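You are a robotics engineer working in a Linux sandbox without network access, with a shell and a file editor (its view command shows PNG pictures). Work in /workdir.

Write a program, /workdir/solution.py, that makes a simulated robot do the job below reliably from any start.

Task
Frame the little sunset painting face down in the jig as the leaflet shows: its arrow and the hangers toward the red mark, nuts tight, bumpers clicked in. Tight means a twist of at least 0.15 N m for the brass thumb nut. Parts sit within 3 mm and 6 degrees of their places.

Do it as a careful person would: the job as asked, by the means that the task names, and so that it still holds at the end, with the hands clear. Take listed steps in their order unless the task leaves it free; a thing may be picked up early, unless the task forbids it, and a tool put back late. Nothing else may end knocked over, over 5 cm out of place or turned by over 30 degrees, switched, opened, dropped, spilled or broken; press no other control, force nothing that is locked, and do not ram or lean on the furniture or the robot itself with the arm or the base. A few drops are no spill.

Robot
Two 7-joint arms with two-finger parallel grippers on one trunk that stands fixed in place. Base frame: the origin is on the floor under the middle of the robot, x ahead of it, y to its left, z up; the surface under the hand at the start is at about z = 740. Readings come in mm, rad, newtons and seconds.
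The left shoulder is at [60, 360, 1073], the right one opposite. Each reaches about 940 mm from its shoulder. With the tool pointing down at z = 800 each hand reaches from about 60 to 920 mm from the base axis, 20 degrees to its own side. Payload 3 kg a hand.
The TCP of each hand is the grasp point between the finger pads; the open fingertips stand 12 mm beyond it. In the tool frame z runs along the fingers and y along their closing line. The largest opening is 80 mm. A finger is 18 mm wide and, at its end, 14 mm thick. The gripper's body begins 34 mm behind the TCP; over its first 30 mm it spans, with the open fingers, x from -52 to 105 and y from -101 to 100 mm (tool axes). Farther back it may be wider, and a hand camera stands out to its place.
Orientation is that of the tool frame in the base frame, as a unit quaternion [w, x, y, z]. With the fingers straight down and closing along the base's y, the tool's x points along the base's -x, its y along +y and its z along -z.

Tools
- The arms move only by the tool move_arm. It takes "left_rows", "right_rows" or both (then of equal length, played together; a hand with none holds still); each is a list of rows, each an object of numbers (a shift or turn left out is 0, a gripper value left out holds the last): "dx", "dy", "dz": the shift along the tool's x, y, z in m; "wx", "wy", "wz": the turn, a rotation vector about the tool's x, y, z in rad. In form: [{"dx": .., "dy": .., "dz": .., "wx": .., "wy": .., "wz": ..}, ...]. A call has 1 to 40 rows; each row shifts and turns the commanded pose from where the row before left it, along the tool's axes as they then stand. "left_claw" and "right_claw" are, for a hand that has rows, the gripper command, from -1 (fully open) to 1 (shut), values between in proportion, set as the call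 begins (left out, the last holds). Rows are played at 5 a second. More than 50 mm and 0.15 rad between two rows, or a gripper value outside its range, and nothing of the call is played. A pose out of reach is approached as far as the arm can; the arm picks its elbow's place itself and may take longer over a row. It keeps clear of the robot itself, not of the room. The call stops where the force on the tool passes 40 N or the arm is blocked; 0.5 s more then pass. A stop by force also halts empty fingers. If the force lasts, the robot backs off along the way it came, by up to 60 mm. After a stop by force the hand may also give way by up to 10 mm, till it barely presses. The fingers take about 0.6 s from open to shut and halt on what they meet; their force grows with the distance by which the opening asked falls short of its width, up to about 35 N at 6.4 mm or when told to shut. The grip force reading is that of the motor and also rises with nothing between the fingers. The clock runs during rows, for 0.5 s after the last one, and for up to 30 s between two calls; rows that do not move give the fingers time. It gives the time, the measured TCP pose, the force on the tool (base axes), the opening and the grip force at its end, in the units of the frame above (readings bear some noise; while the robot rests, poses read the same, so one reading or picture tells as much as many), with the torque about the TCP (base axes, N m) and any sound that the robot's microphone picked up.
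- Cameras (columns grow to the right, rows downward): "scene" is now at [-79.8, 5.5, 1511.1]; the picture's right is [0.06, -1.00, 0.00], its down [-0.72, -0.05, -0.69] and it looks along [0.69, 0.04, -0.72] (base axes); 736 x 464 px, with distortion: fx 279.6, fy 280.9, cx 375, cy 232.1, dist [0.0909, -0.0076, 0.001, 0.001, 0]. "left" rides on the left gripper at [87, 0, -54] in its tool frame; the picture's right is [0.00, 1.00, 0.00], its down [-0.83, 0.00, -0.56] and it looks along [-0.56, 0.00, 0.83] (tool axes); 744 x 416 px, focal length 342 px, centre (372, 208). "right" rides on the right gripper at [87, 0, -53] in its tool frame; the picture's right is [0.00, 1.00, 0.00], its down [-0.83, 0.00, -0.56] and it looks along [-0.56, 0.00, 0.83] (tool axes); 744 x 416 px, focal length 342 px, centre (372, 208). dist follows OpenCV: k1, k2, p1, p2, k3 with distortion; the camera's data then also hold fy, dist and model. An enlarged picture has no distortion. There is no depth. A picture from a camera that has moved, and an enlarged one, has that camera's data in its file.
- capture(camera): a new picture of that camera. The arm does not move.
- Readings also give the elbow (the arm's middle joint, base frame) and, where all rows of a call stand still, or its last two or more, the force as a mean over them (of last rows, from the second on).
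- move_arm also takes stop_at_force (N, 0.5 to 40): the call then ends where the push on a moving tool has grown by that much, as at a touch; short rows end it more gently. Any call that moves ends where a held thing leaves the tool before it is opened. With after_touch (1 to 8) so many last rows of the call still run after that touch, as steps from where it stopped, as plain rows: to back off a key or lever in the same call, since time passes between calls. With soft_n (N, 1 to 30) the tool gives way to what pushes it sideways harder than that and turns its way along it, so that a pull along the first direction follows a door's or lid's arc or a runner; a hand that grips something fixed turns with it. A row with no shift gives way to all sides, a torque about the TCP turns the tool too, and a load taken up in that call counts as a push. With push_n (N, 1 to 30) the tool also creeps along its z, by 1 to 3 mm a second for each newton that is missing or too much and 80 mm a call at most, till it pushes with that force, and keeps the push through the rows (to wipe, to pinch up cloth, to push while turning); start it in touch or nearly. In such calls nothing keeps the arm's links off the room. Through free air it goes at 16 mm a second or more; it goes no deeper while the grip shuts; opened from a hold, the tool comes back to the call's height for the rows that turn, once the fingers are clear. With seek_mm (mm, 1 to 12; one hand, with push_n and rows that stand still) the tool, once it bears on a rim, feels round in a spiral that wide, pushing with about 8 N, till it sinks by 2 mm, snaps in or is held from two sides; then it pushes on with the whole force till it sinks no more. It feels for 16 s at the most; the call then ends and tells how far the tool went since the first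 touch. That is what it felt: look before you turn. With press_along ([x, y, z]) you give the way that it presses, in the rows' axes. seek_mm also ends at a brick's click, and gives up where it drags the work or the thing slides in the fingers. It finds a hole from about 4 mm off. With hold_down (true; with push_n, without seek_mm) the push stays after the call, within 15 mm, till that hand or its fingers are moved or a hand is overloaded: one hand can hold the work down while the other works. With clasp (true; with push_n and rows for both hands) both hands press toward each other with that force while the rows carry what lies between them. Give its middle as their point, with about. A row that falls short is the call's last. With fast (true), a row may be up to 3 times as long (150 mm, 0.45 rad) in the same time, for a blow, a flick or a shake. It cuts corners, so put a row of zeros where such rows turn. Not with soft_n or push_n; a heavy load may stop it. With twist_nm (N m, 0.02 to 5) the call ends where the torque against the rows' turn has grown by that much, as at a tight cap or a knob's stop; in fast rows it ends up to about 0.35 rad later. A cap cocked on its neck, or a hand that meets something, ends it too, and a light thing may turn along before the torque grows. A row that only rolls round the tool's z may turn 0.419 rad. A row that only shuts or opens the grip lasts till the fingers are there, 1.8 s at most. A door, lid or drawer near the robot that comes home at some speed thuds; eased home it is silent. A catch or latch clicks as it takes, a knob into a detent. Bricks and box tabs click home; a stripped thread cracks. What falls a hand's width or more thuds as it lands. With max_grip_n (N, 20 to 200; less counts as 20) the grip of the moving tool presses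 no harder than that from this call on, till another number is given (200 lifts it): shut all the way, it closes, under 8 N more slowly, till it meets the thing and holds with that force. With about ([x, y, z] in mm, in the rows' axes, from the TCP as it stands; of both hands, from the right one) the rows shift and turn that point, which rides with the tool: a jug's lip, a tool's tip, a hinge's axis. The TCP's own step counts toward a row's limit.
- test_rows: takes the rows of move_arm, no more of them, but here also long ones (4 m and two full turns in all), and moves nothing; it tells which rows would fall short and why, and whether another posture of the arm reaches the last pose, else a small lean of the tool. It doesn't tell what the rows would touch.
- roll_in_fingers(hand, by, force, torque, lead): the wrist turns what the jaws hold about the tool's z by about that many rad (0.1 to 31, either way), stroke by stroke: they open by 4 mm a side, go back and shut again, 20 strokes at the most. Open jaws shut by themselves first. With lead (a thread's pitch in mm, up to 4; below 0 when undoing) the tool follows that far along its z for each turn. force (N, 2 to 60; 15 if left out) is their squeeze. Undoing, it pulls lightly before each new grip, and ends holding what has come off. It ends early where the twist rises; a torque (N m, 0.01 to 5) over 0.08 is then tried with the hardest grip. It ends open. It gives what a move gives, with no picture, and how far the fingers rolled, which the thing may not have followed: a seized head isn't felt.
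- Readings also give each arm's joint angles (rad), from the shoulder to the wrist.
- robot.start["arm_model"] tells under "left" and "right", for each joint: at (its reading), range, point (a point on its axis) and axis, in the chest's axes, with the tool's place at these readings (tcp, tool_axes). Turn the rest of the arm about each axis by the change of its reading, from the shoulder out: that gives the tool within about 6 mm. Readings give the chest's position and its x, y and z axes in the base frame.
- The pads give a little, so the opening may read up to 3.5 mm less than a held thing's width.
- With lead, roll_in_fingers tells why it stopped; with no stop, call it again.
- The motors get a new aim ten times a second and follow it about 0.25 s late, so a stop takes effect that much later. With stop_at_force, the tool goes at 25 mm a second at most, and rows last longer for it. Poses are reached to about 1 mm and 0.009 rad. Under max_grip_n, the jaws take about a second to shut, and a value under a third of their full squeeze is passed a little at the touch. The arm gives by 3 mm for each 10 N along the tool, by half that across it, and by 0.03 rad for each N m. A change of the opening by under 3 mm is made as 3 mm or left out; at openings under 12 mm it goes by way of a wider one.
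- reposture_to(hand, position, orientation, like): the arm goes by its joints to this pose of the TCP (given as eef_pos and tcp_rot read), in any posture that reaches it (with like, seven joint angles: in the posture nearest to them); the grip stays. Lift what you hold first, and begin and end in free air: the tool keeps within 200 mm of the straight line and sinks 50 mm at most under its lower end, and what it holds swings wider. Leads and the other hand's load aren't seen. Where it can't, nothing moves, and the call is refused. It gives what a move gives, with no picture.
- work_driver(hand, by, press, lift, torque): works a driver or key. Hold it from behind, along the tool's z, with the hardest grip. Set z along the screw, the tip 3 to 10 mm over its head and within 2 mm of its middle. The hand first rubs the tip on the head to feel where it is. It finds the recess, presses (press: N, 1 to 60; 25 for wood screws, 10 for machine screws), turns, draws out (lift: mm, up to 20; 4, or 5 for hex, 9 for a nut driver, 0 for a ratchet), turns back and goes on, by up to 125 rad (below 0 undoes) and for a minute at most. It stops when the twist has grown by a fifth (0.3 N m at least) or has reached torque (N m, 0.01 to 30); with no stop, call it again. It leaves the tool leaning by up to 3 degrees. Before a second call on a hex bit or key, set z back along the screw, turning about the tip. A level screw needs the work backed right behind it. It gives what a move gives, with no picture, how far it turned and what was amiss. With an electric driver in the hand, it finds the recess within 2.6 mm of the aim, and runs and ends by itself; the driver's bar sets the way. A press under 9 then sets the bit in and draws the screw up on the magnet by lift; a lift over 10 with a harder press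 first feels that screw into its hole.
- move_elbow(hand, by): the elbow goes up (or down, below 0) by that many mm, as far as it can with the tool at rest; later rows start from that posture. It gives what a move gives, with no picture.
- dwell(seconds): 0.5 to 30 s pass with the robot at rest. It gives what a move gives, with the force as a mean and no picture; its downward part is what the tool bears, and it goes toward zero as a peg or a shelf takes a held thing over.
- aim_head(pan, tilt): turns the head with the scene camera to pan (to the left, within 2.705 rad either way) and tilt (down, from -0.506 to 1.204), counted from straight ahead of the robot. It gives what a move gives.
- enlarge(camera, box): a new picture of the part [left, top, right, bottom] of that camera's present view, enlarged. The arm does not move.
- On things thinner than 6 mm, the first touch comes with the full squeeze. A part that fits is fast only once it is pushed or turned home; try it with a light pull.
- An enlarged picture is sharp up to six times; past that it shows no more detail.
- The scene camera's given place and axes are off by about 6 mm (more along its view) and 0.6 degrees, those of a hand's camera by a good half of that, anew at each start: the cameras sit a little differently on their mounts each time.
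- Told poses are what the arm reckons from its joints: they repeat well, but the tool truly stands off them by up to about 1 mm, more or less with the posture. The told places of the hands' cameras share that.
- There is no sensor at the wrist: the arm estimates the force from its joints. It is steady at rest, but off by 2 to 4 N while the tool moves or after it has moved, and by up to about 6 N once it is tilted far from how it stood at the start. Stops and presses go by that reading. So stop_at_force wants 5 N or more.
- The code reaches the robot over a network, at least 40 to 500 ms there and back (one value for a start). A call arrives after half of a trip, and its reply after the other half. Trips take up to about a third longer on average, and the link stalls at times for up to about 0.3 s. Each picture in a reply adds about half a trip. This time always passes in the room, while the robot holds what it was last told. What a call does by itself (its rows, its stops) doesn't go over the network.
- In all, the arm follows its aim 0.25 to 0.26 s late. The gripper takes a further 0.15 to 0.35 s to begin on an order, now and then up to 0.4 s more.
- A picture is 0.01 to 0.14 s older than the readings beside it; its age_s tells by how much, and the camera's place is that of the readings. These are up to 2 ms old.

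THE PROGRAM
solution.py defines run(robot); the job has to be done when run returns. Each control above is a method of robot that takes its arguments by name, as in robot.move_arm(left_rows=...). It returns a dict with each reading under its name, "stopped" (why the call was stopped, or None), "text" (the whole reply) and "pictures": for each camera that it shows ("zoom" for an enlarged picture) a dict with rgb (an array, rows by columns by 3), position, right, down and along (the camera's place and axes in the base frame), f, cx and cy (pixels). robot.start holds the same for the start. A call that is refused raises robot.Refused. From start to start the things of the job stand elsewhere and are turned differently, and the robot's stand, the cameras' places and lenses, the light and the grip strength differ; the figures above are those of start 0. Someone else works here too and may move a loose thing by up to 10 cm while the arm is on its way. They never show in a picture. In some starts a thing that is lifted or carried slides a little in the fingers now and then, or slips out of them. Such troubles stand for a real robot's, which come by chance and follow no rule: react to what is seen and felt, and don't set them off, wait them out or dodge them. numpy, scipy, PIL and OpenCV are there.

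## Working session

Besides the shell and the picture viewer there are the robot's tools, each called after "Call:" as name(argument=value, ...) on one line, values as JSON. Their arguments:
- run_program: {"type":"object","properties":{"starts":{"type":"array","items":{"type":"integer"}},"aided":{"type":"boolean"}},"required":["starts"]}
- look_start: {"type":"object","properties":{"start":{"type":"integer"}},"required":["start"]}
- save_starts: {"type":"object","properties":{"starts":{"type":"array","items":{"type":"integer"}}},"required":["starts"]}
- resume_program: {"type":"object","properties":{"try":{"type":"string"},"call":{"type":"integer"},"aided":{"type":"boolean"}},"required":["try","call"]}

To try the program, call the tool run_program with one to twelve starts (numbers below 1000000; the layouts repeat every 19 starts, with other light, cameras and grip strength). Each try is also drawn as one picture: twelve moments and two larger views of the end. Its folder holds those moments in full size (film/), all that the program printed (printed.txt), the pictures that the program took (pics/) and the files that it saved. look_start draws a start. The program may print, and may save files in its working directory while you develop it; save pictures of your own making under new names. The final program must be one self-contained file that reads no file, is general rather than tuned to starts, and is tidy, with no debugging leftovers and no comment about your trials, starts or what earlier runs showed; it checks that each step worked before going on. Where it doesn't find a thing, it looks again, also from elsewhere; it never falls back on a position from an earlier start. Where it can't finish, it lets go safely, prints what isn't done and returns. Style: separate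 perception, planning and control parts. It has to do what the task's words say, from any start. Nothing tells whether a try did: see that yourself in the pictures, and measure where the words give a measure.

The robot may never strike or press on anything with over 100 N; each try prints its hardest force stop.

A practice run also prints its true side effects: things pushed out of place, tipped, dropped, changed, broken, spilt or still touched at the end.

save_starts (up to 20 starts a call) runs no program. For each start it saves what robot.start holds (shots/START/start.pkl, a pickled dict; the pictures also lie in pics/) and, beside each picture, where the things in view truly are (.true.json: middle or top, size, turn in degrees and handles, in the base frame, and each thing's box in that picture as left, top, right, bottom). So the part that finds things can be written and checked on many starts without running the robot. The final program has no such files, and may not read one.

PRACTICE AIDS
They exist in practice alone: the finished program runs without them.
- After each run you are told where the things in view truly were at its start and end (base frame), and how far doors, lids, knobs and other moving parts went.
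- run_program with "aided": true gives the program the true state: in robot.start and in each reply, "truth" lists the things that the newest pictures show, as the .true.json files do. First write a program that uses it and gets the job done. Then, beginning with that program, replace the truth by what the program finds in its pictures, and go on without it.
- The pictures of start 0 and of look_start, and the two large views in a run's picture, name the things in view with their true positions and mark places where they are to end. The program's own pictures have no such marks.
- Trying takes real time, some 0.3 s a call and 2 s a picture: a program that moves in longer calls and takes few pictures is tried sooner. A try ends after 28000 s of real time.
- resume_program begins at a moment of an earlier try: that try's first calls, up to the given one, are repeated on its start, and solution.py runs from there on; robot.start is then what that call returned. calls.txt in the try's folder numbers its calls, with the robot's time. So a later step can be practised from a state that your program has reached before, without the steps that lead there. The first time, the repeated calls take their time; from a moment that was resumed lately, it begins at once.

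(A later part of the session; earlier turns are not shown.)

Call:
run_program(starts=[120,121,122,123,124,125,126,127,128,129,130,131])

```text
start 120: the program ran to its end; ended at 1693 s after 977 calls; force stops 0; side effects: none; picture: runs/044_start120/film.png
truly, at the start (base frame, mm): hanger frame bar middle [657.0, 332.0, 760.0], turned -3.0 degrees; drilled frame bar middle [589.0, 184.0, 760.0], turned -172.0 degrees; short frame bar middle [627.0, 261.0, 760.0], turned 6.0 degrees; short frame bar middle [640.0, 417.0, 760.0], turned 10.0 degrees; yellow bow-tie peg middle [556.0, -210.0, 754.0], turned 27.0 degrees; white canvas clip middle [447.0, -196.0, 743.0], turned 151.0 degrees; yellow bow-tie peg middle [744.0, -171.0, 746.0], turned -145.0 degrees; white canvas clip middle [446.0, -335.0, 743.0], turned 24.0 degrees; yellow bow-tie peg middle [448.0, -262.0, 746.0], turned 94.0 degrees; white canvas clip middle [514.0, -193.0, 748.0], turned 156.0 degrees; yellow bow-tie peg middle [475.0, -91.0, 746.0], turned 45.0 degrees; white canvas clip middle [544.0, -381.0, 751.0], turned -52.0 degrees; little sunset painting middle [743.0, -317.0, 780.0], turned -93.0 degrees; brass thumb nut middle [523.0, -470.0, 745.0], turned 80.0 degrees; brass thumb nut middle [540.0, -429.0, 753.0], turned 45.0 degrees; brass thumb nut middle [464.0, -16.0, 745.0], turned -164.0 degrees
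truly, at the end (base frame, mm): hanger frame bar middle [699.0, 4.0, 772.0], turned 90.0 degrees; drilled frame bar middle [551.0, 5.0, 772.0], turned -90.0 degrees; short frame bar middle [625.0, 105.0, 772.0], turned 180.0 degrees; short frame bar middle [625.0, -95.0, 772.0], turned 0.0 degrees; yellow bow-tie peg middle [700.0, -96.0, 766.0], turned 43.0 degrees; white canvas clip middle [625.0, 104.0, 773.0], turned 177.0 degrees; yellow bow-tie peg middle [550.0, 105.0, 766.0], turned -133.0 degrees; white canvas clip middle [552.0, 5.0, 773.0], turned -89.0 degrees; yellow bow-tie peg middle [550.0, -95.0, 766.0], turned 136.0 degrees; white canvas clip middle [697.0, 4.0, 773.0], turned 89.0 degrees; yellow bow-tie peg middle [699.0, 105.0, 766.0], turned 134.0 degrees; white canvas clip middle [624.0, -94.0, 773.0], turned 2.0 degrees; little sunset painting middle [625.0, 5.0, 765.0], turned 90.0 degrees; brass thumb nut middle [625.0, -98.0, 784.0], turned 117.0 degrees; brass thumb nut middle [548.0, 5.0, 784.0], turned 46.0 degrees; brass thumb nut middle [625.0, 108.0, 784.0], turned 126.0 degrees
Setback: the hanger bar is not in its place.
The painting is framed.
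END calls=977 t=1693.1 real=2932 setbacks=1

start 121: the program ran to its end; ended at 2114 s after 1066 calls; force stops 1, the hardest at 40 N; side effects: none; picture: runs/044_start121/film.png
truly, at the start (base frame, mm): hanger frame bar middle [513.0, 469.0, 760.0], turned 157.0 degrees; drilled frame bar middle [535.0, 358.0, 760.0], turned 0.0 degrees; short frame bar middle [695.0, 224.0, 760.0], turned -93.0 degrees; short frame bar middle [616.0, 614.0, 760.0], turned 24.0 degrees; yellow bow-tie peg middle [674.0, -18.0, 746.0], turned 82.0 degrees; white canvas clip middle [665.0, -289.0, 743.0], turned 7.0 degrees; yellow bow-tie peg middle [461.0, -307.0, 746.0], turned -36.0 degrees; white canvas clip middle [407.0, -11.0, 753.0], turned 162.0 degrees; yellow bow-tie peg middle [373.0, 178.0, 746.0], turned 136.0 degrees; white canvas clip middle [573.0, 169.0, 755.0], turned -84.0 degrees; yellow bow-tie peg middle [521.0, -16.0, 746.0], turned -18.0 degrees; white canvas clip middle [571.0, 118.0, 755.0], turned 24.0 degrees; little sunset painting middle [650.0, -172.0, 780.0], turned -95.0 degrees; brass thumb nut middle [466.0, -21.0, 750.0], turned -172.0 degrees; brass thumb nut middle [584.0, -25.0, 745.0], turned -119.0 degrees; brass thumb nut middle [509.0, -321.0, 745.0], turned -99.0 degrees
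truly, at the end (base frame, mm): hanger frame bar middle [599.0, 154.0, 772.0], turned 90.0 degrees; drilled frame bar middle [451.0, 155.0, 772.0], turned -90.0 degrees; short frame bar middle [525.0, 255.0, 772.0], turned 179.0 degrees; short frame bar middle [525.0, 55.0, 772.0], turned 0.0 degrees; white canvas clip middle [525.0, 56.0, 773.0], turned -1.0 degrees; yellow bow-tie peg middle [599.0, 54.0, 766.0], turned -137.0 degrees; white canvas clip middle [525.0, 253.0, 773.0], turned 178.0 degrees; yellow bow-tie peg middle [450.0, 256.0, 766.0], turned -135.0 degrees; white canvas clip middle [452.0, 155.0, 773.0], turned -90.0 degrees; yellow bow-tie peg middle [450.0, 55.0, 766.0], turned -46.0 degrees; white canvas clip middle [599.0, 155.0, 773.0], turned 85.0 degrees; little sunset painting middle [525.0, 155.0, 765.0], turned 90.0 degrees; brass thumb nut middle [602.0, 154.0, 784.0], turned 165.0 degrees; brass thumb nut middle [525.0, 258.0, 784.0], turned 149.0 degrees; brass thumb nut middle [525.0, 52.0, 784.0], turned -43.0 degrees; brass thumb nut middle [448.0, 155.0, 784.0], turned 133.0 degrees
Setback: the nut is not where it was.
The painting is framed.
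END calls=1066 t=2114.2 real=3467 setbacks=1

start 122: the program ran to its end; ended at 1602 s after 977 calls; force stops 1, the hardest at 40 N; side effects: none; picture: runs/044_start122/film.png
truly, at the start (base frame, mm): hanger frame bar middle [518.0, 500.0, 760.0], turned -3.0 degrees; drilled frame bar middle [538.0, 346.0, 760.0], turned 6.0 degrees; short frame bar middle [470.0, 420.0, 760.0], turned -179.0 degrees; short frame bar middle [623.0, 608.0, 760.0], turned 0.0 degrees; yellow bow-tie peg middle [685.0, -46.0, 746.0], turned 130.0 degrees; white canvas clip middle [560.0, -315.0, 743.0], turned -15.0 degrees; yellow bow-tie peg middle [371.0, -260.0, 751.0], turned 6.0 degrees; white canvas clip middle [737.0, -59.0, 743.0], turned 68.0 degrees; yellow bow-tie peg middle [615.0, -27.0, 746.0], turned 0.0 degrees; white canvas clip middle [459.0, -52.0, 751.0], turned 67.0 degrees; yellow bow-tie peg middle [372.0, -292.0, 746.0], turned 138.0 degrees; white canvas clip middle [363.0, -83.0, 747.0], turned -70.0 degrees; little sunset painting middle [626.0, -171.0, 780.0], turned -88.0 degrees; brass thumb nut middle [375.0, 9.0, 745.0], turned -161.0 degrees; brass thumb nut middle [610.0, -276.0, 745.0], turned 59.0 degrees; brass thumb nut middle [346.0, -180.0, 745.0], turned -175.0 degrees
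truly, at the end (base frame, mm): hanger frame bar middle [600.0, 154.0, 772.0], turned 90.0 degrees; drilled frame bar middle [451.0, 154.0, 772.0], turned -90.0 degrees; short frame bar middle [526.0, 254.0, 772.0], turned 180.0 degrees; short frame bar middle [526.0, 54.0, 772.0], turned 0.0 degrees; yellow bow-tie peg middle [450.0, 54.0, 766.0], turned 137.0 degrees; white canvas clip middle [525.0, 56.0, 773.0], turned 0.0 degrees; yellow bow-tie peg middle [451.0, 255.0, 766.0], turned -136.0 degrees; white canvas clip middle [526.0, 253.0, 773.0], turned -179.0 degrees; yellow bow-tie peg middle [601.0, 254.0, 766.0], turned -43.0 degrees; white canvas clip middle [453.0, 155.0, 773.0], turned -90.0 degrees; yellow bow-tie peg middle [600.0, 54.0, 766.0], turned -135.0 degrees; white canvas clip middle [599.0, 154.0, 773.0], turned 90.0 degrees; little sunset painting middle [525.0, 154.0, 765.0], turned 90.0 degrees; brass thumb nut middle [603.0, 154.0, 784.0], turned -130.0 degrees; brass thumb nut middle [526.0, 51.0, 784.0], turned -61.0 degrees; brass thumb nut middle [526.0, 257.0, 784.0], turned 100.0 degrees
Setback: the hanger bar slipped out of the fingers.
Setback: the nut is not where it was.
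The painting is framed.
END calls=977 t=1602.2 real=3096 setbacks=2

start 123: the program ran to its end; ended at 1768 s after 997 calls; force stops 0; side effects: none; picture: runs/044_start123/film.png
truly, at the start (base frame, mm): hanger frame bar middle [751.0, 472.0, 760.0], turned 0.0 degrees; drilled frame bar middle [731.0, 349.0, 760.0], turned 5.0 degrees; short frame bar middle [696.0, 415.0, 760.0], turned -4.0 degrees; short frame bar middle [699.0, 631.0, 760.0], turned -16.0 degrees; yellow bow-tie peg middle [622.0, -262.0, 754.0], turned 44.0 degrees; white canvas clip middle [703.0, 249.0, 755.0], turned 122.0 degrees; yellow bow-tie peg middle [583.0, -314.0, 746.0], turned -106.0 degrees; white canvas clip middle [834.0, 219.0, 743.0], turned 13.0 degrees; yellow bow-tie peg middle [498.0, -227.0, 746.0], turned 42.0 degrees; white canvas clip middle [868.0, 146.0, 743.0], turned 175.0 degrees; yellow bow-tie peg middle [545.0, -329.0, 746.0], turned 99.0 degrees; white canvas clip middle [695.0, -20.0, 743.0], turned 9.0 degrees; little sunset painting middle [770.0, -147.0, 780.0], turned -88.0 degrees; brass thumb nut middle [558.0, -75.0, 753.0], turned -63.0 degrees; brass thumb nut middle [516.0, 179.0, 745.0], turned 102.0 degrees; brass thumb nut middle [750.0, -52.0, 745.0], turned 136.0 degrees
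truly, at the end (base frame, mm): hanger frame bar middle [750.0, 155.0, 772.0], turned 90.0 degrees; drilled frame bar middle [601.0, 155.0, 772.0], turned -90.0 degrees; short frame bar middle [675.0, 255.0, 772.0], turned 180.0 degrees; short frame bar middle [676.0, 55.0, 772.0], turned 0.0 degrees; white canvas clip middle [676.0, 56.0, 773.0], turned 2.0 degrees; yellow bow-tie peg middle [750.0, 54.0, 766.0], turned -136.0 degrees; white canvas clip middle [602.0, 154.0, 773.0], turned -88.0 degrees; yellow bow-tie peg middle [600.0, 255.0, 766.0], turned 45.0 degrees; white canvas clip middle [676.0, 254.0, 773.0], turned 179.0 degrees; yellow bow-tie peg middle [601.0, 54.0, 766.0], turned 136.0 degrees; white canvas clip middle [749.0, 154.0, 773.0], turned 91.0 degrees; little sunset painting middle [675.0, 155.0, 765.0], turned 90.0 degrees; brass thumb nut middle [598.0, 155.0, 784.0], turned -89.0 degrees; brass thumb nut middle [753.0, 154.0, 784.0], turned 12.0 degrees; brass thumb nut middle [676.0, 52.0, 784.0], turned -153.0 degrees; brass thumb nut middle [675.0, 258.0, 784.0], turned -148.0 degrees
The painting is framed.
END calls=997 t=1767.9 real=3346 setbacks=0

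start 124: the program ran to its end; ended at 2114 s after 1022 calls; force stops 0; side effects: none; picture: runs/044_start124/film.png
truly, at the start (base frame, mm): hanger frame bar middle [726.0, 446.0, 760.0], turned 3.0 degrees; drilled frame bar middle [715.0, 300.0, 760.0], turned -8.0 degrees; short frame bar middle [606.0, 366.0, 760.0], turned -1.0 degrees; short frame bar middle [766.0, 568.0, 760.0], turned -15.0 degrees; yellow bow-tie peg middle [522.0, 107.0, 746.0], turned 155.0 degrees; white canvas clip middle [527.0, 267.0, 743.0], turned 132.0 degrees; yellow bow-tie peg middle [586.0, -101.0, 754.0], turned -25.0 degrees; white canvas clip middle [541.0, -212.0, 748.0], turned -103.0 degrees; yellow bow-tie peg middle [550.0, -358.0, 746.0], turned -166.0 degrees; white canvas clip middle [740.0, -79.0, 743.0], turned -154.0 degrees; yellow bow-tie peg middle [813.0, -362.0, 746.0], turned 133.0 degrees; white canvas clip middle [500.0, -88.0, 743.0], turned -84.0 degrees; little sunset painting middle [803.0, -237.0, 780.0], turned -91.0 degrees; brass thumb nut middle [533.0, 56.0, 745.0], turned -105.0 degrees; brass thumb nut middle [635.0, -370.0, 745.0], turned 3.0 degrees; brass thumb nut middle [489.0, -242.0, 745.0], turned -59.0 degrees
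truly, at the end (base frame, mm): hanger frame bar middle [750.0, 104.0, 772.0], turned 90.0 degrees; drilled frame bar middle [601.0, 104.0, 772.0], turned -90.0 degrees; short frame bar middle [676.0, 205.0, 772.0], turned 179.0 degrees; short frame bar middle [675.0, 4.0, 772.0], turned 0.0 degrees; white canvas clip middle [748.0, 104.0, 773.0], turned 90.0 degrees; yellow bow-tie peg middle [601.0, 205.0, 766.0], turned -131.0 degrees; white canvas clip middle [676.0, 204.0, 773.0], turned 179.0 degrees; yellow bow-tie peg middle [750.0, 4.0, 766.0], turned -136.0 degrees; white canvas clip middle [676.0, 5.0, 773.0], turned 0.0 degrees; yellow bow-tie peg middle [600.0, 4.0, 766.0], turned 135.0 degrees; white canvas clip middle [603.0, 105.0, 773.0], turned -90.0 degrees; little sunset painting middle [675.0, 104.0, 765.0], turned 90.0 degrees; brass thumb nut middle [676.0, 208.0, 784.0], turned 145.0 degrees; brass thumb nut middle [675.0, 1.0, 784.0], turned 59.0 degrees; brass thumb nut middle [753.0, 104.0, 784.0], turned 154.0 degrees; brass thumb nut middle [598.0, 104.0, 784.0], turned -118.0 degrees
Setback: the hanger bar does not go down into the jig.
Setback: the painting is not in its place.
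The painting is framed.
END calls=1022 t=2114.0 real=3549 setbacks=2

start 125: the program ran to its end; ended at 2202 s after 1094 calls; force stops 1, the hardest at 40 N; side effects: none; picture: runs/044_start125/film.png
truly, at the start (base frame, mm): hanger frame bar middle [650.0, 342.0, 760.0], turned 9.0 degrees; drilled frame bar middle [734.0, 95.0, 760.0], turned 94.0 degrees; short frame bar middle [578.0, 251.0, 760.0], turned 6.0 degrees; short frame bar middle [530.0, 455.0, 760.0], turned -6.0 degrees; yellow bow-tie peg middle [718.0, -160.0, 746.0], turned 57.0 degrees; white canvas clip middle [457.0, -18.0, 755.0], turned 14.0 degrees; yellow bow-tie peg middle [386.0, -140.0, 746.0], turned 168.0 degrees; white canvas clip middle [487.0, -241.0, 751.0], turned 118.0 degrees; yellow bow-tie peg middle [453.0, -462.0, 746.0], turned 4.0 degrees; white canvas clip middle [761.0, -163.0, 743.0], turned 11.0 degrees; yellow bow-tie peg middle [546.0, -456.0, 746.0], turned -117.0 degrees; white canvas clip middle [415.0, -97.0, 743.0], turned -114.0 degrees; little sunset painting middle [668.0, -300.0, 780.0], turned -86.0 degrees; brass thumb nut middle [490.0, 196.0, 745.0], turned -82.0 degrees; brass thumb nut middle [628.0, -445.0, 745.0], turned -140.0 degrees; brass thumb nut middle [447.0, 67.0, 749.0], turned -64.0 degrees
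truly, at the end (base frame, mm): hanger frame bar middle [650.0, 5.0, 772.0], turned 90.0 degrees; drilled frame bar middle [502.0, 5.0, 772.0], turned -90.0 degrees; short frame bar middle [576.0, 105.0, 772.0], turned 180.0 degrees; short frame bar middle [576.0, -95.0, 772.0], turned 0.0 degrees; yellow bow-tie peg middle [501.0, 106.0, 766.0], turned 46.0 degrees; white canvas clip middle [576.0, 104.0, 773.0], turned 179.0 degrees; yellow bow-tie peg middle [651.0, 105.0, 766.0], turned 136.0 degrees; white canvas clip middle [576.0, -94.0, 773.0], turned 2.0 degrees; yellow bow-tie peg middle [651.0, -96.0, 766.0], turned 43.0 degrees; white canvas clip middle [649.0, 4.0, 773.0], turned 90.0 degrees; yellow bow-tie peg middle [501.0, -96.0, 766.0], turned -45.0 degrees; white canvas clip middle [503.0, 5.0, 773.0], turned -90.0 degrees; little sunset painting middle [576.0, 5.0, 765.0], turned 90.0 degrees; brass thumb nut middle [653.0, 5.0, 784.0], turned 65.0 degrees; brass thumb nut middle [576.0, -98.0, 784.0], turned 154.0 degrees; brass thumb nut middle [576.0, 108.0, 784.0], turned -148.0 degrees
Setback: the short bar is not where it was.
Setback: the nut slipped out of the fingers.
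Setback: the nut slipped out of the fingers.
Setback: the nut is not where it was.
Setback: the nut slipped out of the fingers.
The painting is framed.
END calls=1094 t=2202.3 real=3702 setbacks=5

start 126: the program ran to its end; ended at 1764 s after 953 calls; force stops 1, the hardest at 40 N; side effects: none; picture: runs/044_start126/film.png
truly, at the start (base frame, mm): hanger frame bar middle [612.0, 460.0, 760.0], turned -11.0 degrees; drilled frame bar middle [596.0, 293.0, 760.0], turned -1.0 degrees; short frame bar middle [548.0, 356.0, 760.0], turned 3.0 degrees; short frame bar middle [565.0, 556.0, 760.0], turned 171.0 degrees; yellow bow-tie peg middle [583.0, -72.0, 751.0], turned -121.0 degrees; white canvas clip middle [627.0, 201.0, 755.0], turned 133.0 degrees; yellow bow-tie peg middle [449.0, -202.0, 746.0], turned -62.0 degrees; white canvas clip middle [817.0, -37.0, 743.0], turned -84.0 degrees; yellow bow-tie peg middle [465.0, -106.0, 746.0], turned 71.0 degrees; white canvas clip middle [561.0, -308.0, 751.0], turned -156.0 degrees; yellow bow-tie peg middle [476.0, 6.0, 746.0], turned 128.0 degrees; white canvas clip middle [488.0, -332.0, 748.0], turned -157.0 degrees; little sunset painting middle [792.0, -200.0, 780.0], turned -80.0 degrees; brass thumb nut middle [818.0, 61.0, 745.0], turned 39.0 degrees; brass thumb nut middle [671.0, -302.0, 745.0], turned 167.0 degrees; brass thumb nut middle [449.0, 77.0, 745.0], turned -119.0 degrees
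truly, at the end (base frame, mm): hanger frame bar middle [699.0, 104.0, 772.0], turned 90.0 degrees; drilled frame bar middle [551.0, 105.0, 772.0], turned -90.0 degrees; short frame bar middle [625.0, 205.0, 772.0], turned 180.0 degrees; short frame bar middle [625.0, 5.0, 772.0], turned 0.0 degrees; yellow bow-tie peg middle [699.0, 4.0, 766.0], turned -135.0 degrees; white canvas clip middle [625.0, 204.0, 773.0], turned 177.0 degrees; white canvas clip middle [698.0, 105.0, 773.0], turned 90.0 degrees; yellow bow-tie peg middle [550.0, 206.0, 766.0], turned -135.0 degrees; white canvas clip middle [552.0, 106.0, 773.0], turned -90.0 degrees; yellow bow-tie peg middle [550.0, 5.0, 766.0], turned 133.0 degrees; white canvas clip middle [625.0, 6.0, 773.0], turned 0.0 degrees; little sunset painting middle [625.0, 105.0, 765.0], turned 90.0 degrees; brass thumb nut middle [625.0, 208.0, 784.0], turned -128.0 degrees; brass thumb nut middle [625.0, 2.0, 784.0], turned -136.0 degrees; brass thumb nut middle [702.0, 104.0, 784.0], turned -63.0 degrees; brass thumb nut middle [548.0, 105.0, 784.0], turned 30.0 degrees
Setback: the bumper is not where it was.
The painting is framed.
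END calls=953 t=1763.9 real=3217 setbacks=1

start 127: the program ran to its end; ended at 2034 s after 1028 calls; force stops 0; side effects: none; picture: runs/044_start127/film.png
truly, at the start (base frame, mm): hanger frame bar middle [601.0, 487.0, 760.0], turned -1.0 degrees; drilled frame bar middle [625.0, 355.0, 760.0], turned -3.0 degrees; short frame bar middle [596.0, 414.0, 760.0], turned -2.0 degrees; short frame bar middle [810.0, 559.0, 760.0], turned -177.0 degrees; yellow bow-tie peg middle [468.0, 26.0, 746.0], turned -111.0 degrees; white canvas clip middle [704.0, 201.0, 755.0], turned 93.0 degrees; yellow bow-tie peg middle [501.0, -218.0, 754.0], turned 32.0 degrees; white canvas clip middle [635.0, 174.0, 755.0], turned -164.0 degrees; yellow bow-tie peg middle [633.0, -8.0, 746.0], turned 152.0 degrees; white canvas clip middle [452.0, 74.0, 743.0], turned -99.0 degrees; yellow bow-tie peg middle [792.0, 118.0, 746.0], turned 159.0 degrees; white canvas clip middle [626.0, -268.0, 748.0], turned 141.0 degrees; little sunset painting middle [746.0, -162.0, 780.0], turned -88.0 degrees; brass thumb nut middle [729.0, -303.0, 745.0], turned 121.0 degrees; brass thumb nut middle [454.0, -127.0, 745.0], turned 90.0 degrees; brass thumb nut middle [635.0, -113.0, 749.0], turned -118.0 degrees
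truly, at the end (base frame, mm): hanger frame bar middle [699.0, 155.0, 772.0], turned 90.0 degrees; drilled frame bar middle [551.0, 155.0, 772.0], turned -90.0 degrees; short frame bar middle [625.0, 255.0, 772.0], turned -180.0 degrees; short frame bar middle [625.0, 54.0, 772.0], turned 0.0 degrees; white canvas clip middle [698.0, 155.0, 773.0], turned 90.0 degrees; white canvas clip middle [624.0, 56.0, 773.0], turned 0.0 degrees; yellow bow-tie peg middle [700.0, 54.0, 766.0], turned 45.0 degrees; white canvas clip middle [625.0, 254.0, 773.0], turned 178.0 degrees; yellow bow-tie peg middle [550.0, 54.0, 766.0], turned 135.0 degrees; white canvas clip middle [552.0, 155.0, 773.0], turned -89.0 degrees; little sunset painting middle [625.0, 155.0, 765.0], turned 90.0 degrees; brass thumb nut middle [625.0, 51.0, 784.0], turned 159.0 degrees; brass thumb nut middle [625.0, 258.0, 784.0], turned 6.0 degrees; brass thumb nut middle [702.0, 155.0, 784.0], turned -10.0 degrees; brass thumb nut middle [548.0, 155.0, 784.0], turned 155.0 degrees; cork bumper middle [548.0, 93.0, 775.0], turned 84.0 degrees
Setback: the nut is not in its place.
The painting is framed.
END calls=1028 t=2034.2 real=3405 setbacks=1

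start 128: the program ran to its end; ended at 2072 s after 1023 calls; force stops 0; side effects: none; picture: runs/044_start128/film.png
truly, at the start (base frame, mm): hanger frame bar middle [719.0, 426.0, 760.0], turned 175.0 degrees; drilled frame bar middle [749.0, 252.0, 760.0], turned -9.0 degrees; short frame bar middle [775.0, 342.0, 760.0], turned -4.0 degrees; short frame bar middle [608.0, 518.0, 760.0], turned 9.0 degrees; yellow bow-tie peg middle [615.0, -340.0, 754.0], turned -155.0 degrees; white canvas clip middle [724.0, 53.0, 755.0], turned 81.0 degrees; white canvas clip middle [596.0, -137.0, 751.0], turned -44.0 degrees; yellow bow-tie peg middle [557.0, -410.0, 746.0], turned 40.0 degrees; white canvas clip middle [638.0, -406.0, 743.0], turned 20.0 degrees; yellow bow-tie peg middle [789.0, -405.0, 746.0], turned -131.0 degrees; white canvas clip middle [820.0, -116.0, 743.0], turned 170.0 degrees; little sunset painting middle [780.0, -255.0, 780.0], turned -90.0 degrees; brass thumb nut middle [513.0, -86.0, 745.0], turned 3.0 degrees; brass thumb nut middle [861.0, 5.0, 745.0], turned 17.0 degrees; brass thumb nut middle [514.0, 17.0, 745.0], turned -25.0 degrees; brass thumb nut middle [520.0, -328.0, 747.0], turned 121.0 degrees
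truly, at the end (base frame, mm): hanger frame bar middle [749.0, 55.0, 772.0], turned 90.0 degrees; drilled frame bar middle [601.0, 55.0, 772.0], turned -90.0 degrees; short frame bar middle [675.0, 155.0, 772.0], turned 180.0 degrees; short frame bar middle [675.0, -45.0, 772.0], turned 0.0 degrees; yellow bow-tie peg middle [600.0, 156.0, 766.0], turned -135.0 degrees; white canvas clip middle [748.0, 56.0, 773.0], turned 89.0 degrees; white canvas clip middle [674.0, 154.0, 773.0], turned -180.0 degrees; yellow bow-tie peg middle [600.0, -45.0, 766.0], turned 134.0 degrees; white canvas clip middle [674.0, -44.0, 773.0], turned -2.0 degrees; yellow bow-tie peg middle [749.0, -45.0, 766.0], turned -134.0 degrees; white canvas clip middle [602.0, 56.0, 773.0], turned -90.0 degrees; little sunset painting middle [675.0, 55.0, 765.0], turned 90.0 degrees; brass thumb nut middle [675.0, 158.0, 784.0], turned 6.0 degrees; brass thumb nut middle [752.0, 55.0, 784.0], turned 141.0 degrees; brass thumb nut middle [598.0, 55.0, 784.0], turned -43.0 degrees; brass thumb nut middle [675.0, -48.0, 784.0], turned 157.0 degrees
Setback: the bumper is not where it was.
The painting is framed.
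END calls=1023 t=2071.5 real=3523 setbacks=1

start 129: the program ran to its end; ended at 1978 s after 904 calls; force stops 1, the hardest at 40 N; side effects: none; picture: runs/044_start129/film.png
truly, at the start (base frame, mm): hanger frame bar middle [499.0, 384.0, 760.0], turned 6.0 degrees; drilled frame bar middle [605.0, 251.0, 760.0], turned -170.0 degrees; short frame bar middle [569.0, 322.0, 760.0], turned 0.0 degrees; short frame bar middle [545.0, 460.0, 760.0], turned -3.0 degrees; yellow bow-tie peg middle [350.0, -6.0, 746.0], turned 69.0 degrees; white canvas clip middle [577.0, -132.0, 743.0], turned -171.0 degrees; yellow bow-tie peg middle [347.0, -90.0, 746.0], turned -145.0 degrees; white canvas clip middle [394.0, 44.0, 743.0], turned 10.0 degrees; yellow bow-tie peg middle [534.0, -155.0, 746.0], turned -173.0 degrees; white canvas clip middle [576.0, 79.0, 755.0], turned 100.0 degrees; yellow bow-tie peg middle [351.0, -416.0, 746.0], turned 87.0 degrees; white canvas clip middle [392.0, -421.0, 743.0], turned -151.0 degrees; little sunset painting middle [710.0, -235.0, 780.0], turned -105.0 degrees; brass thumb nut middle [374.0, 110.0, 745.0], turned -18.0 degrees; brass thumb nut middle [437.0, -151.0, 753.0], turned -77.0 degrees; brass thumb nut middle [697.0, -10.0, 745.0], turned -26.0 degrees
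truly, at the end (base frame, mm): hanger frame bar middle [600.0, 54.0, 772.0], turned 90.0 degrees; drilled frame bar middle [451.0, 55.0, 772.0], turned -90.0 degrees; short frame bar middle [526.0, 154.0, 772.0], turned 180.0 degrees; short frame bar middle [525.0, -45.0, 772.0], turned 0.0 degrees; yellow bow-tie peg middle [451.0, 155.0, 766.0], turned 45.0 degrees; white canvas clip middle [599.0, 54.0, 773.0], turned 90.0 degrees; white canvas clip middle [525.0, 154.0, 773.0], turned -178.0 degrees; white canvas clip middle [452.0, 54.0, 773.0], turned -88.0 degrees; yellow bow-tie peg middle [600.0, -46.0, 766.0], turned 43.0 degrees; white canvas clip middle [525.0, -44.0, 773.0], turned 0.0 degrees; little sunset painting middle [525.0, 54.0, 765.0], turned 90.0 degrees; brass thumb nut middle [448.0, 55.0, 784.0], turned -43.0 degrees; brass thumb nut middle [526.0, 157.0, 784.0], turned -180.0 degrees; brass thumb nut middle [603.0, 54.0, 784.0], turned -120.0 degrees; brass thumb nut middle [525.0, -48.0, 784.0], turned -106.0 degrees; cork bumper middle [449.0, 117.0, 775.0], turned 43.0 degrees
The painting is framed.
END calls=903 t=1977.8 real=3365 setbacks=0

start 130: the program ran to its end; ended at 619 s after 328 calls; force stops 0; side effects: none; picture: runs/044_start130/film.png
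truly, at the start (base frame, mm): hanger frame bar middle [636.0, 697.0, 760.0], turned 2.0 degrees; drilled frame bar middle [550.0, 398.0, 760.0], turned 4.0 degrees; short frame bar middle [535.0, 472.0, 760.0], turned 0.0 degrees; short frame bar middle [491.0, 596.0, 760.0], turned 28.0 degrees; yellow bow-tie peg middle [542.0, -34.0, 746.0], turned -88.0 degrees; white canvas clip middle [363.0, 81.0, 743.0], turned 43.0 degrees; yellow bow-tie peg middle [572.0, -28.0, 746.0], turned 13.0 degrees; white canvas clip middle [538.0, 49.0, 747.0], turned -120.0 degrees; yellow bow-tie peg middle [458.0, 37.0, 746.0], turned -177.0 degrees; white canvas clip middle [442.0, -179.0, 751.0], turned -115.0 degrees; yellow bow-tie peg middle [383.0, -54.0, 754.0], turned 72.0 degrees; white canvas clip middle [378.0, -241.0, 747.0], turned 78.0 degrees; little sunset painting middle [639.0, -142.0, 780.0], turned -91.0 degrees; brass thumb nut middle [367.0, 196.0, 745.0], turned 68.0 degrees; brass thumb nut middle [348.0, -109.0, 745.0], turned -98.0 degrees; brass thumb nut middle [466.0, -236.0, 750.0], turned 157.0 degrees
truly, at the end (base frame, mm): hanger frame bar middle [597.0, 205.0, 772.0], turned 91.0 degrees; drilled frame bar middle [550.0, 398.0, 760.0], turned 4.0 degrees; short frame bar middle [535.0, 472.0, 760.0], turned 0.0 degrees; short frame bar middle [491.0, 596.0, 760.0], turned 28.0 degrees; yellow bow-tie peg middle [542.0, -34.0, 746.0], turned -88.0 degrees; white canvas clip middle [363.0, 81.0, 743.0], turned 43.0 degrees; yellow bow-tie peg middle [572.0, -28.0, 746.0], turned 13.0 degrees; white canvas clip middle [538.0, 49.0, 747.0], turned -120.0 degrees; yellow bow-tie peg middle [458.0, 37.0, 746.0], turned -177.0 degrees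; white canvas clip middle [442.0, -179.0, 751.0], turned -115.0 degrees; yellow bow-tie peg middle [383.0, -54.0, 754.0], turned 72.0 degrees; white canvas clip middle [378.0, -241.0, 747.0], turned 78.0 degrees; little sunset painting middle [639.0, -142.0, 780.0], turned -91.0 degrees; brass thumb nut middle [367.0, 196.0, 745.0], turned 68.0 degrees; brass thumb nut middle [348.0, -109.0, 745.0], turned -98.0 degrees; brass thumb nut middle [466.0, -236.0, 750.0], turned 157.0 degrees
Setback: the hanger bar does not go down into the jig.
Setback: the hanger bar slipped out of the fingers.
Stopped: no hanger bar is to be found.
Not done: hanger bar not in place, drilled bar not in place, short bar not in place, short bar not in place, peg not in place, peg not in place, peg not in place, peg not in place, painting not in place, clip not in place, clip not in place, clip not in place, clip not in place, nut not in place, nut not in place, nut not in place, nut not in place, bumper not in place, bumper not in place.
END calls=328 t=618.8 real=1540 setbacks=2

start 131: the program ran to its end; ended at 1697 s after 956 calls; force stops 0; side effects: none; picture: runs/044_start131/film.png
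truly, at the start (base frame, mm): hanger frame bar middle [572.0, 539.0, 760.0], turned 2.0 degrees; drilled frame bar middle [577.0, 406.0, 760.0], turned 6.0 degrees; short frame bar middle [601.0, 474.0, 760.0], turned -3.0 degrees; short frame bar middle [528.0, 690.0, 760.0], turned 161.0 degrees; yellow bow-tie peg middle [725.0, 190.0, 746.0], turned -48.0 degrees; white canvas clip middle [629.0, 150.0, 755.0], turned 159.0 degrees; yellow bow-tie peg middle [425.0, 37.0, 746.0], turned -164.0 degrees; white canvas clip middle [582.0, 40.0, 745.0], turned -100.0 degrees; yellow bow-tie peg middle [416.0, 231.0, 746.0], turned -20.0 degrees; white canvas clip middle [512.0, -267.0, 743.0], turned 93.0 degrees; yellow bow-tie peg middle [485.0, -224.0, 754.0], turned -114.0 degrees; white canvas clip middle [438.0, 96.0, 745.0], turned 6.0 degrees; little sunset painting middle [670.0, -110.0, 780.0], turned -83.0 degrees; brass thumb nut middle [446.0, -256.0, 745.0], turned -107.0 degrees; brass thumb nut middle [580.0, -266.0, 745.0], turned -14.0 degrees; brass thumb nut middle [393.0, -134.0, 745.0], turned 95.0 degrees
truly, at the end (base frame, mm): hanger frame bar middle [649.0, 205.0, 772.0], turned 90.0 degrees; drilled frame bar middle [500.0, 205.0, 772.0], turned -90.0 degrees; short frame bar middle [574.0, 105.0, 772.0], turned 0.0 degrees; short frame bar middle [575.0, 304.0, 772.0], turned 179.0 degrees; white canvas clip middle [574.0, 303.0, 773.0], turned 179.0 degrees; yellow bow-tie peg middle [649.0, 104.0, 766.0], turned -135.0 degrees; white canvas clip middle [648.0, 205.0, 773.0], turned 90.0 degrees; yellow bow-tie peg middle [500.0, 305.0, 766.0], turned -135.0 degrees; white canvas clip middle [574.0, 106.0, 773.0], turned -1.0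 degrees; white canvas clip middle [501.0, 206.0, 773.0], turned -91.0 degrees; little sunset painting middle [575.0, 204.0, 765.0], turned 90.0 degrees; brass thumb nut middle [652.0, 205.0, 784.0], turned 36.0 degrees; brass thumb nut middle [574.0, 102.0, 784.0], turned 49.0 degrees; brass thumb nut middle [575.0, 307.0, 784.0], turned 14.0 degrees; brass thumb nut middle [497.0, 205.0, 784.0], turned -175.0 degrees; cork bumper middle [497.0, 143.0, 775.0], turned 94.0 degrees
The painting is framed.
END calls=956 t=1696.9 real=3197 setbacks=0
```

```bash
cd /workdir/runs; head -40 044_start130/log.txt | cut -c1-200; for s in 120 124 127; do echo "== $s"; grep -n -B12 -A5 "^Setback" 044_start$s/log.txt | cut -c1-170 ; done
```

```text
pa100/2.0 dr75 ha72 sh71 sh69 cl75 pe87 pe82 cl69 cl67/1.0 pe72 bu86/1.0 pe71/1.0 cl64/1.2 bu82/1.0 nu72 nu67 nu66 cl42/1.3 nu44/0.29 bu43/1.0 bu42/1.0 pe49/1.11 | missing {'nut': 1} ['ji', 'le', 'ea'
pa100/2.0 dr75 ha72 sh71 sh69 cl75 pe87 pe82 cl69 cl67/1.0 pe72 bu86/1.0 pe71/1.0 cl64/1.2 bu82/1.0 nu72 nu67 nu66 bu42/1.0 nu86/1.35 | missing {} ['ji', 'le', 'ea', 'ra', 'bo']
pa100/2.0 dr75 ha72 sh71 sh69 cl75 pe87 pe82 cl69 cl67/1.0 pe72 bu86/1.0 pe71/1.0 cl64/1.2 bu82/1.0 nu72 nu67 nu66 bu42/1.0 nu86/1.35 | missing {} ['ji', 'le', 'ea', 'ra', 'bo']
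CHECKPOINT survey call 63 t=141.0 real=1194
[63 d3] hanger bar [636. 697. 760.] left lean 24 w26 -> ('bar', 0)
  d004_examine_hanger_bar s=0.86 [ 0.1  0.1  0.   0.  -0.  -0. ]
  d005_examine_hanger_bar s=0.85 [-0.1  0.   0.  -0.   0.   0. ]
  closed take 25.7
  d006_load_hanger_bar s=0.89 [-0.5  0.  -0.2  0.   0.9  0. ]
  d007_load_hanger_bar s=0.84 [-3.  -0.  -1.3  0.1  0.9 -0.1]
  d008_load_hanger_bar s=0.87 [-0.3 -0.  -0.2  0.  -0.7 -0.1]
  d009_load_hanger_bar s=0.88 [ 0.6  0.1  0.3  0.1 -0.  -0.3]
[106 d9] ! [616. 205. 752.]
  d010_examine_hanger_bar s=0.89 [ 5.2 -0.3  0.  -0.  -0.   0.2]
Setback: the hanger bar does not go down into the jig.
pa100/2.0 dr75 sh71 sh69 cl75 pe87 pe82 cl69 cl67/1.0 pe72 bu86/1.0 pe71/1.0 cl64/1.2 bu82/1.0 nu72 nu67 nu66 bu42/1.0 nu86/1.35 ha89 | missing {} ['ji', 'le', 'ea', 'ra', 'bo']
[127 d12] hanger bar [638. 697. 760.] left lean 0 w26 -> ('bar', 0)
  d013_examine_hanger_bar s=0.87 [-0.6 -0.1 -0.  -0.   0.   0.2]
  d014_examine_hanger_bar s=0.89 [ 0.1  0.2  0.  -0.  -0.  -0. ]
  closed take 25.7
  d015_load_hanger_bar s=0.88 [-0.7  0.   0.  -0.   0.2 -0.2]
STOP[141] move_arm stopped in row 4 (left hand): the held thing left the tool; the commanded pose is now the measured one
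[142 d15] ! [599. 206. 808.]
Setback: the hanger bar slipped out of the fingers.
pa100/2.0 dr75 sh71 sh69 cl75 pe87 pe82 cl69 cl67/1.0 pe72 bu86/1.0 pe71/1.0 cl64/1.2 bu82/1.0 nu72 nu67 nu66 bu42/1.0 nu86/1.35 | missing {'hanger bar': 1} ['ji', 'le', 'ea', 'ra', 'bo']
pa100/2.0 dr75 sh71 sh69 cl75 pe87 pe82 cl69 cl67/1.0 pe72 bu86/1.0 pe71/1.0 cl64/1.2 bu82/1.0 nu72 nu67 nu66 bu42/1.0 nu86/1.35 | missing {'hanger bar': 1} ['ji', 'le', 'ea', 'ra', 'bo']
pa100/2.0 dr75 sh71 sh69 cl75 pe87 pe82 cl69 cl67/1.0 pe72 bu86/1.0 pe71/1.0 cl64/1.2 bu82/1.0 nu72 nu67 nu66 bu42/1.0 nu86/1.35 | missing {'hanger bar': 1} ['ji', 'le', 'ea', 'ra', 'bo']
pa100/2.0 dr75 sh71 sh69 cl75 pe87 pe82 cl69 cl67/1.0 pe72 bu86/1.0 pe71/1.0 cl64/1.2 bu82/1.0 nu72 nu67 nu66 nu86/1.35 | missing {'hanger bar': 1} ['ji', 'le', 'ea', 'ra', 'bo']
pa100/2.0 dr75 sh71 sh69 cl75 pe87 pe82 cl69 cl67/1.0 pe72 bu86/1.0 pe71/1.0 cl64/1.2 bu82/1.0 nu72 nu67 nu66 nu86/1.35 | missing {'hanger bar': 1} ['ji', 'le', 'ea', 'ra', 'bo']
pa100/2.0 dr75 sh71 sh69 cl75 pe87 pe82 cl69 cl67/1.0 pe72 bu86/1.0 pe71/1.0 cl64/1.2 bu82/1.0 nu72 nu67 nu66 nu86/1.35 | missing {'hanger bar': 1} ['ji', 'le', 'ea', 'ra', 'bo']
pa100/2.0 dr75 sh71 sh69 cl75 pe87 pe82 cl69 cl67/1.0 pe72 bu86/1.0 pe71/1.0 cl64/1.2 bu82/1.0 nu72 nu67 nu66 nu86/1.35 | missing {'hanger bar': 1} ['ji', 'le', 'ea', 'ra', 'bo']
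pa100/2.0 dr75 sh71 sh69 cl75 pe87 pe82 cl69 cl67/1.0 pe72 bu86/1.0 pe71/1.0 cl64/1.2 bu82/1.0 nu72 nu67 nu66 nu86/1.35 | missing {'hanger bar': 1} ['ji', 'le', 'ea', 'ra', 'bo']
pa100/2.0 dr75 sh71 sh69 cl75 pe87 pe82 cl69 cl67/1.0 pe72 bu86/1.0 pe71/1.0 cl64/1.2 bu82/1.0 nu72 nu67 nu66 nu86/1.35 | missing {'hanger bar': 1} ['ji', 'le', 'ea', 'ra', 'bo']
pa100/2.0 dr75 sh71 sh69 cl75 pe87 pe82 cl69 cl67/1.0 pe72 bu86/1.0 pe71/1.0 cl64/1.2 bu82/1.0 nu72 nu67 nu66 nu86/1.35 | missing {'hanger bar': 1} ['ji', 'le', 'ea', 'ra', 'bo']
pa100/2.0 dr75 sh71 sh69 cl75 pe87 pe82 cl69 cl67/1.0 pe72 bu86/1.0 pe71/1.0 cl64/1.2 bu82/1.0 nu72 nu67 nu66 nu86/1.35 | missing {'hanger bar': 1} ['ji', 'le', 'ea', 'ra', 'bo']
pa100/2.0 dr75 sh71 sh69 cl75 pe87 pe82 cl69 cl67/1.0 pe72 bu86/1.0 pe71/1.0 cl64/1.2 bu82/1.0 nu72 nu67 nu66 nu86/1.35 | missing {'hanger bar': 1} ['ji', 'le', 'ea', 'ra', 'bo']
pa100/2.0 dr75 sh71 sh69 cl75 pe87 pe82 cl69 cl67/1.0 pe72 bu86/1.0 pe71/1.0 cl64/1.2 bu82/1.0 nu72 nu67 nu66 nu86/1.35 | missing {'hanger bar': 1} ['ji', 'le', 'ea', 'ra', 'bo']
pa100/2.0 dr75 sh71 sh69 cl75 pe87 pe82 cl69 cl67/1.0 pe72 bu86/1.0 pe71/1.0 cl64/1.2 bu82/1.0 nu72 nu67 nu66 nu86/1.35 | missing {'hanger bar': 1} ['ji', 'le', 'ea', 'ra', 'bo']
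pa100/2.0 dr75 sh71 sh69 cl75 pe87 pe82 cl69 cl67/1.0 pe72 bu86/1.0 pe71/1.0 cl64/1.2 bu82/1.0 nu72 nu67 nu66 nu86/1.35 | missing {'hanger bar': 1} ['ji', 'le', 'ea', 'ra', 'bo']
pa100/2.0 dr75 sh71 sh69 cl75 pe87 pe82 cl69 cl67/1.0 pe72 bu86/1.0 pe71/1.0 cl64/1.2 bu82/1.0 nu72 nu67 nu66 nu86/1.35 | missing {'hanger bar': 1} ['ji', 'le', 'ea', 'ra', 'bo']
== 120
1-pa100/2.0 sh77 sh76 dr76 ha74 cl72 pe86 pe87 cl67 pe79 pe77 cl71 cl63 nu76 bu79/1.0 bu79/1.2 nu72 cl47/1.2 nu64 nu64 | missing {} ['ji', 'le', 'ea', 'ra', 'bo']
2-CHECKPOINT survey call 47 t=72.0 real=883
3-[47 d0] hanger bar [657. 333. 759.] left lean 0 w26 -> ('bar', 0)
4-  d001_examine_hanger_bar s=0.91 [-0.1  0.1  1.   0.  -0.  -0. ]
5-  d002_examine_hanger_bar s=0.53 [ 2.1  7.3  0.  -0.  -0.   0.1]
6-  closed take 25.6
7-  d003_load_hanger_bar s=0.78 [-1.  -0.   0.  -0.  -1.5  0.1]
8-  d004_load_hanger_bar s=0.78 [-2.1 -0.1  0.1 -0.   0.1 -0. ]
9-  d005_load_hanger_bar s=0.81 [ 0.  -0.  -0.2  0.  -4.3 -0.3]
10-  d006_load_hanger_bar s=0.77 [ 0.6 -0.  -0.2  0.  -4.3 -0.1]
11-  d007_seated_hanger_bar s=0.28 [-0.2  0.4 -0.  -0.   0.   0.3]
12-[85 d7] ! [715.   5. 752.]
13:Setback: the hanger bar is not in its place.
14-pa100/2.0 sh77 sh76 dr76 cl72 pe86 pe87 cl67 pe79 pe77 cl71 cl63 nu76 bu79/1.0 bu79/1.2 nu72 cl47/1.2 nu64 nu64 ha79 | missing {} ['ji', 'le', 'ea', 'ra', 'bo']
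15-[95 d9] hanger bar [701.  64. 780.] right lean 4 w26 -> ('bar', 0)
16-  d010_examine_hanger_bar s=0.78 [-1.   0.2  0.2  0.7 -0.   0.2]
17-  d011_examine_hanger_bar s=0.71 [-4.  -0.4  5.8 -3.6  1.5 -0.4]
18-  closed take 25.6
== 124
1-pa100/2.0 dr78 ha73 sh70 sh69 cl71 cl72 cl71 pe84 cl68 pe87 pe80 bu87/1.0 nu75 nu74 nu72 pe89 nu69 bu60/1.2 bu44/1.1 | missing {} ['ji', 'le', 'ea', 'ra', 'bo']
2-CHECKPOINT survey call 47 t=85.7 real=1264
3-[47 d0] hanger bar [725. 446. 759.] left lean 0 w26 -> ('bar', 0)
4-  d001_examine_hanger_bar s=0.84 [ 0.1  0.1  1.5  0.  -0.   0. ]
5-  d002_examine_hanger_bar s=0.54 [ 6.2 -0.8  0.   0.   0.   0.1]
6-  closed take 25.6
7-  d003_load_hanger_bar s=0.82 [-2.8 -0.   0.  -0.1 -0.3 -0.2]
8-  d004_load_hanger_bar s=0.77 [-2.2 -0.1  0.2 -0.   4.4 -0.2]
9-  d005_load_hanger_bar s=0.83 [ 1.9 -0.1 -0.1 -0.  -4.1 -0.1]
10-  d006_load_hanger_bar s=0.83 [ 2.2 -0.1 -0.1 -0.  -4.1  0. ]
11-[82 d6] ! [765. 105. 752.]
12-  d007_examine_hanger_bar s=0.55 [10.3  2.   0.  -0.   0.  -2.7]
13:Setback: the hanger bar does not go down into the jig.
14-pa100/2.0 dr78 sh70 sh69 cl71 cl72 cl71 pe84 cl68 pe87 pe80 bu87/1.0 nu75 nu74 nu72 pe89 nu69 bu60/1.2 bu44/1.1 ha60 | missing {} ['ji', 'le', 'ea', 'ra', 'bo']
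15-[98 d9] hanger bar [741. 448. 760.] left lean 12 w26 -> ('bar', 0)
16-  d010_examine_hanger_bar s=0.54 [13.1 -0.1  0.  -0.  -0.   0.1]
17-[101 d10] hanger bar [754. 448. 760.] left lean 0 w26 -> ('bar', 0)
18-  d011_examine_hanger_bar s=0.67 [15.3  0.  -0.   0.   0.  -0.1]
--
144-  d090_sighted_short_bar s=0.75 [-0.   0.   0.  -0.   0.   0.1]
145-  d091_sighted_drilled_bar s=0.00 [0. 0. 0. 0. 0. 0.]
146-  d092_sighted_short_bar s=0.19 [ 0.2 -0.3 -0.   0.  -0.  -0. ]
147-  feel enter False 1.07 13.1
148-  wiggle 787.89
149-  feel enter False 2.67 11.9
150-  d093_sighted_hanger_bar s=0.86 [-0.5  0.2  0.  -0.   0.   0.1]
151-  d094_sighted_short_bar s=0.81 [ 0.1 -0.2 -0.   0.   0.   0.2]
152-  d095_sighted_drilled_bar s=0.70 [-0.6 -0.5  0.   0.  -0.  -0.1]
153-  d096_sighted_short_bar s=0.56 [-1.4 -0.1  0.  -0.   0.  -0.2]
154-  d097_seated_painting s=0.42 [-0.1 -1.   0.3  0.1 -0.9 -1. ]
155-[430 d97] ! [675. 104. 764.]
156:Setback: the painting is not in its place.
157-cl71 cl72 cl71 cl68 bu87/1.0 nu75 nu74 nu72 nu69 bu60/1.2 bu44/1.1 pa100 | missing {} ['ji', 'le', 'ea', 'ra', 'bo']
158-[440 d99] painting [676. 102. 772.] left lean 5 w20 -> ('painting', 0)
159-  d100_examine_painting s=0.73 [ 1.2  0.6  0.6 -0.  -0.   0.1]
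160-  d101_examine_painting s=0.73 [ 0.2  0.1  0.2 -0.  -0.  -0. ]
161-  closed take 19.5
== 127
286-  d178_examine_nut s=0.88 [-1.3 -0.4  0.   0.   0.   0. ]
287-  d179_examine_nut s=0.92 [-0.4 -0.2  0.  -0.   0.  -0. ]
288-  closed take 20.0
289-  d180_load_nut s=0.94 [-0.4 -0.2  0.  -0.   0.  -0. ]
290-  d181_load_nut s=0.96 [ 0. -0.  0. -0.  0. -0.]
291-  d182_sighted_hanger_bar s=0.54 [1.7 0.8 0.  0.  0.  0.1]
292-  feel enter False 4.51 6.1
293-STOP[806] move_arm stopped in row 3 (left hand): it sank and bears again, or is held from two sides; the commanded pose is now th
294-  press enter 6 0.8 793.82 3
295-  feel enter True -6.59 0.8
296-  d183_sighted_hanger_bar s=0.31 [-0.8 -0.  -0.  -0.   0.   0.1]
297-[810 d183] ! [699. 157. 784.]
298:Setback: the nut is not in its place.
299-bu83/1.1 bu68/1.0 cl46/2.32 bu48/1.3 bu45/1.3 bu42 bu40/1.0 cl46/1.21 nu61/0.25 pe50/1.8 bu50/1.5 nu50/0.36 | missing {} ['ji', 'le', 'ea', 'ra', 'bo']
300-[819 d185] nut [695. 167. 779.] left lean 7 w22 -> (array([624., 385., 740.]), 0)
301-  d186_examine_nut s=0.72 [  0.   -4.2   2.8 -23.5  -1.6  -0. ]
302-[822 d186] nut [695. 166. 782.] left lean 14 w22 -> (array([624., 385., 741.]), 0)
303-  d187_examine_nut s=0.73 [-0.1 -0.4 -0.2 -0.9  1.6 -0. ]
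```

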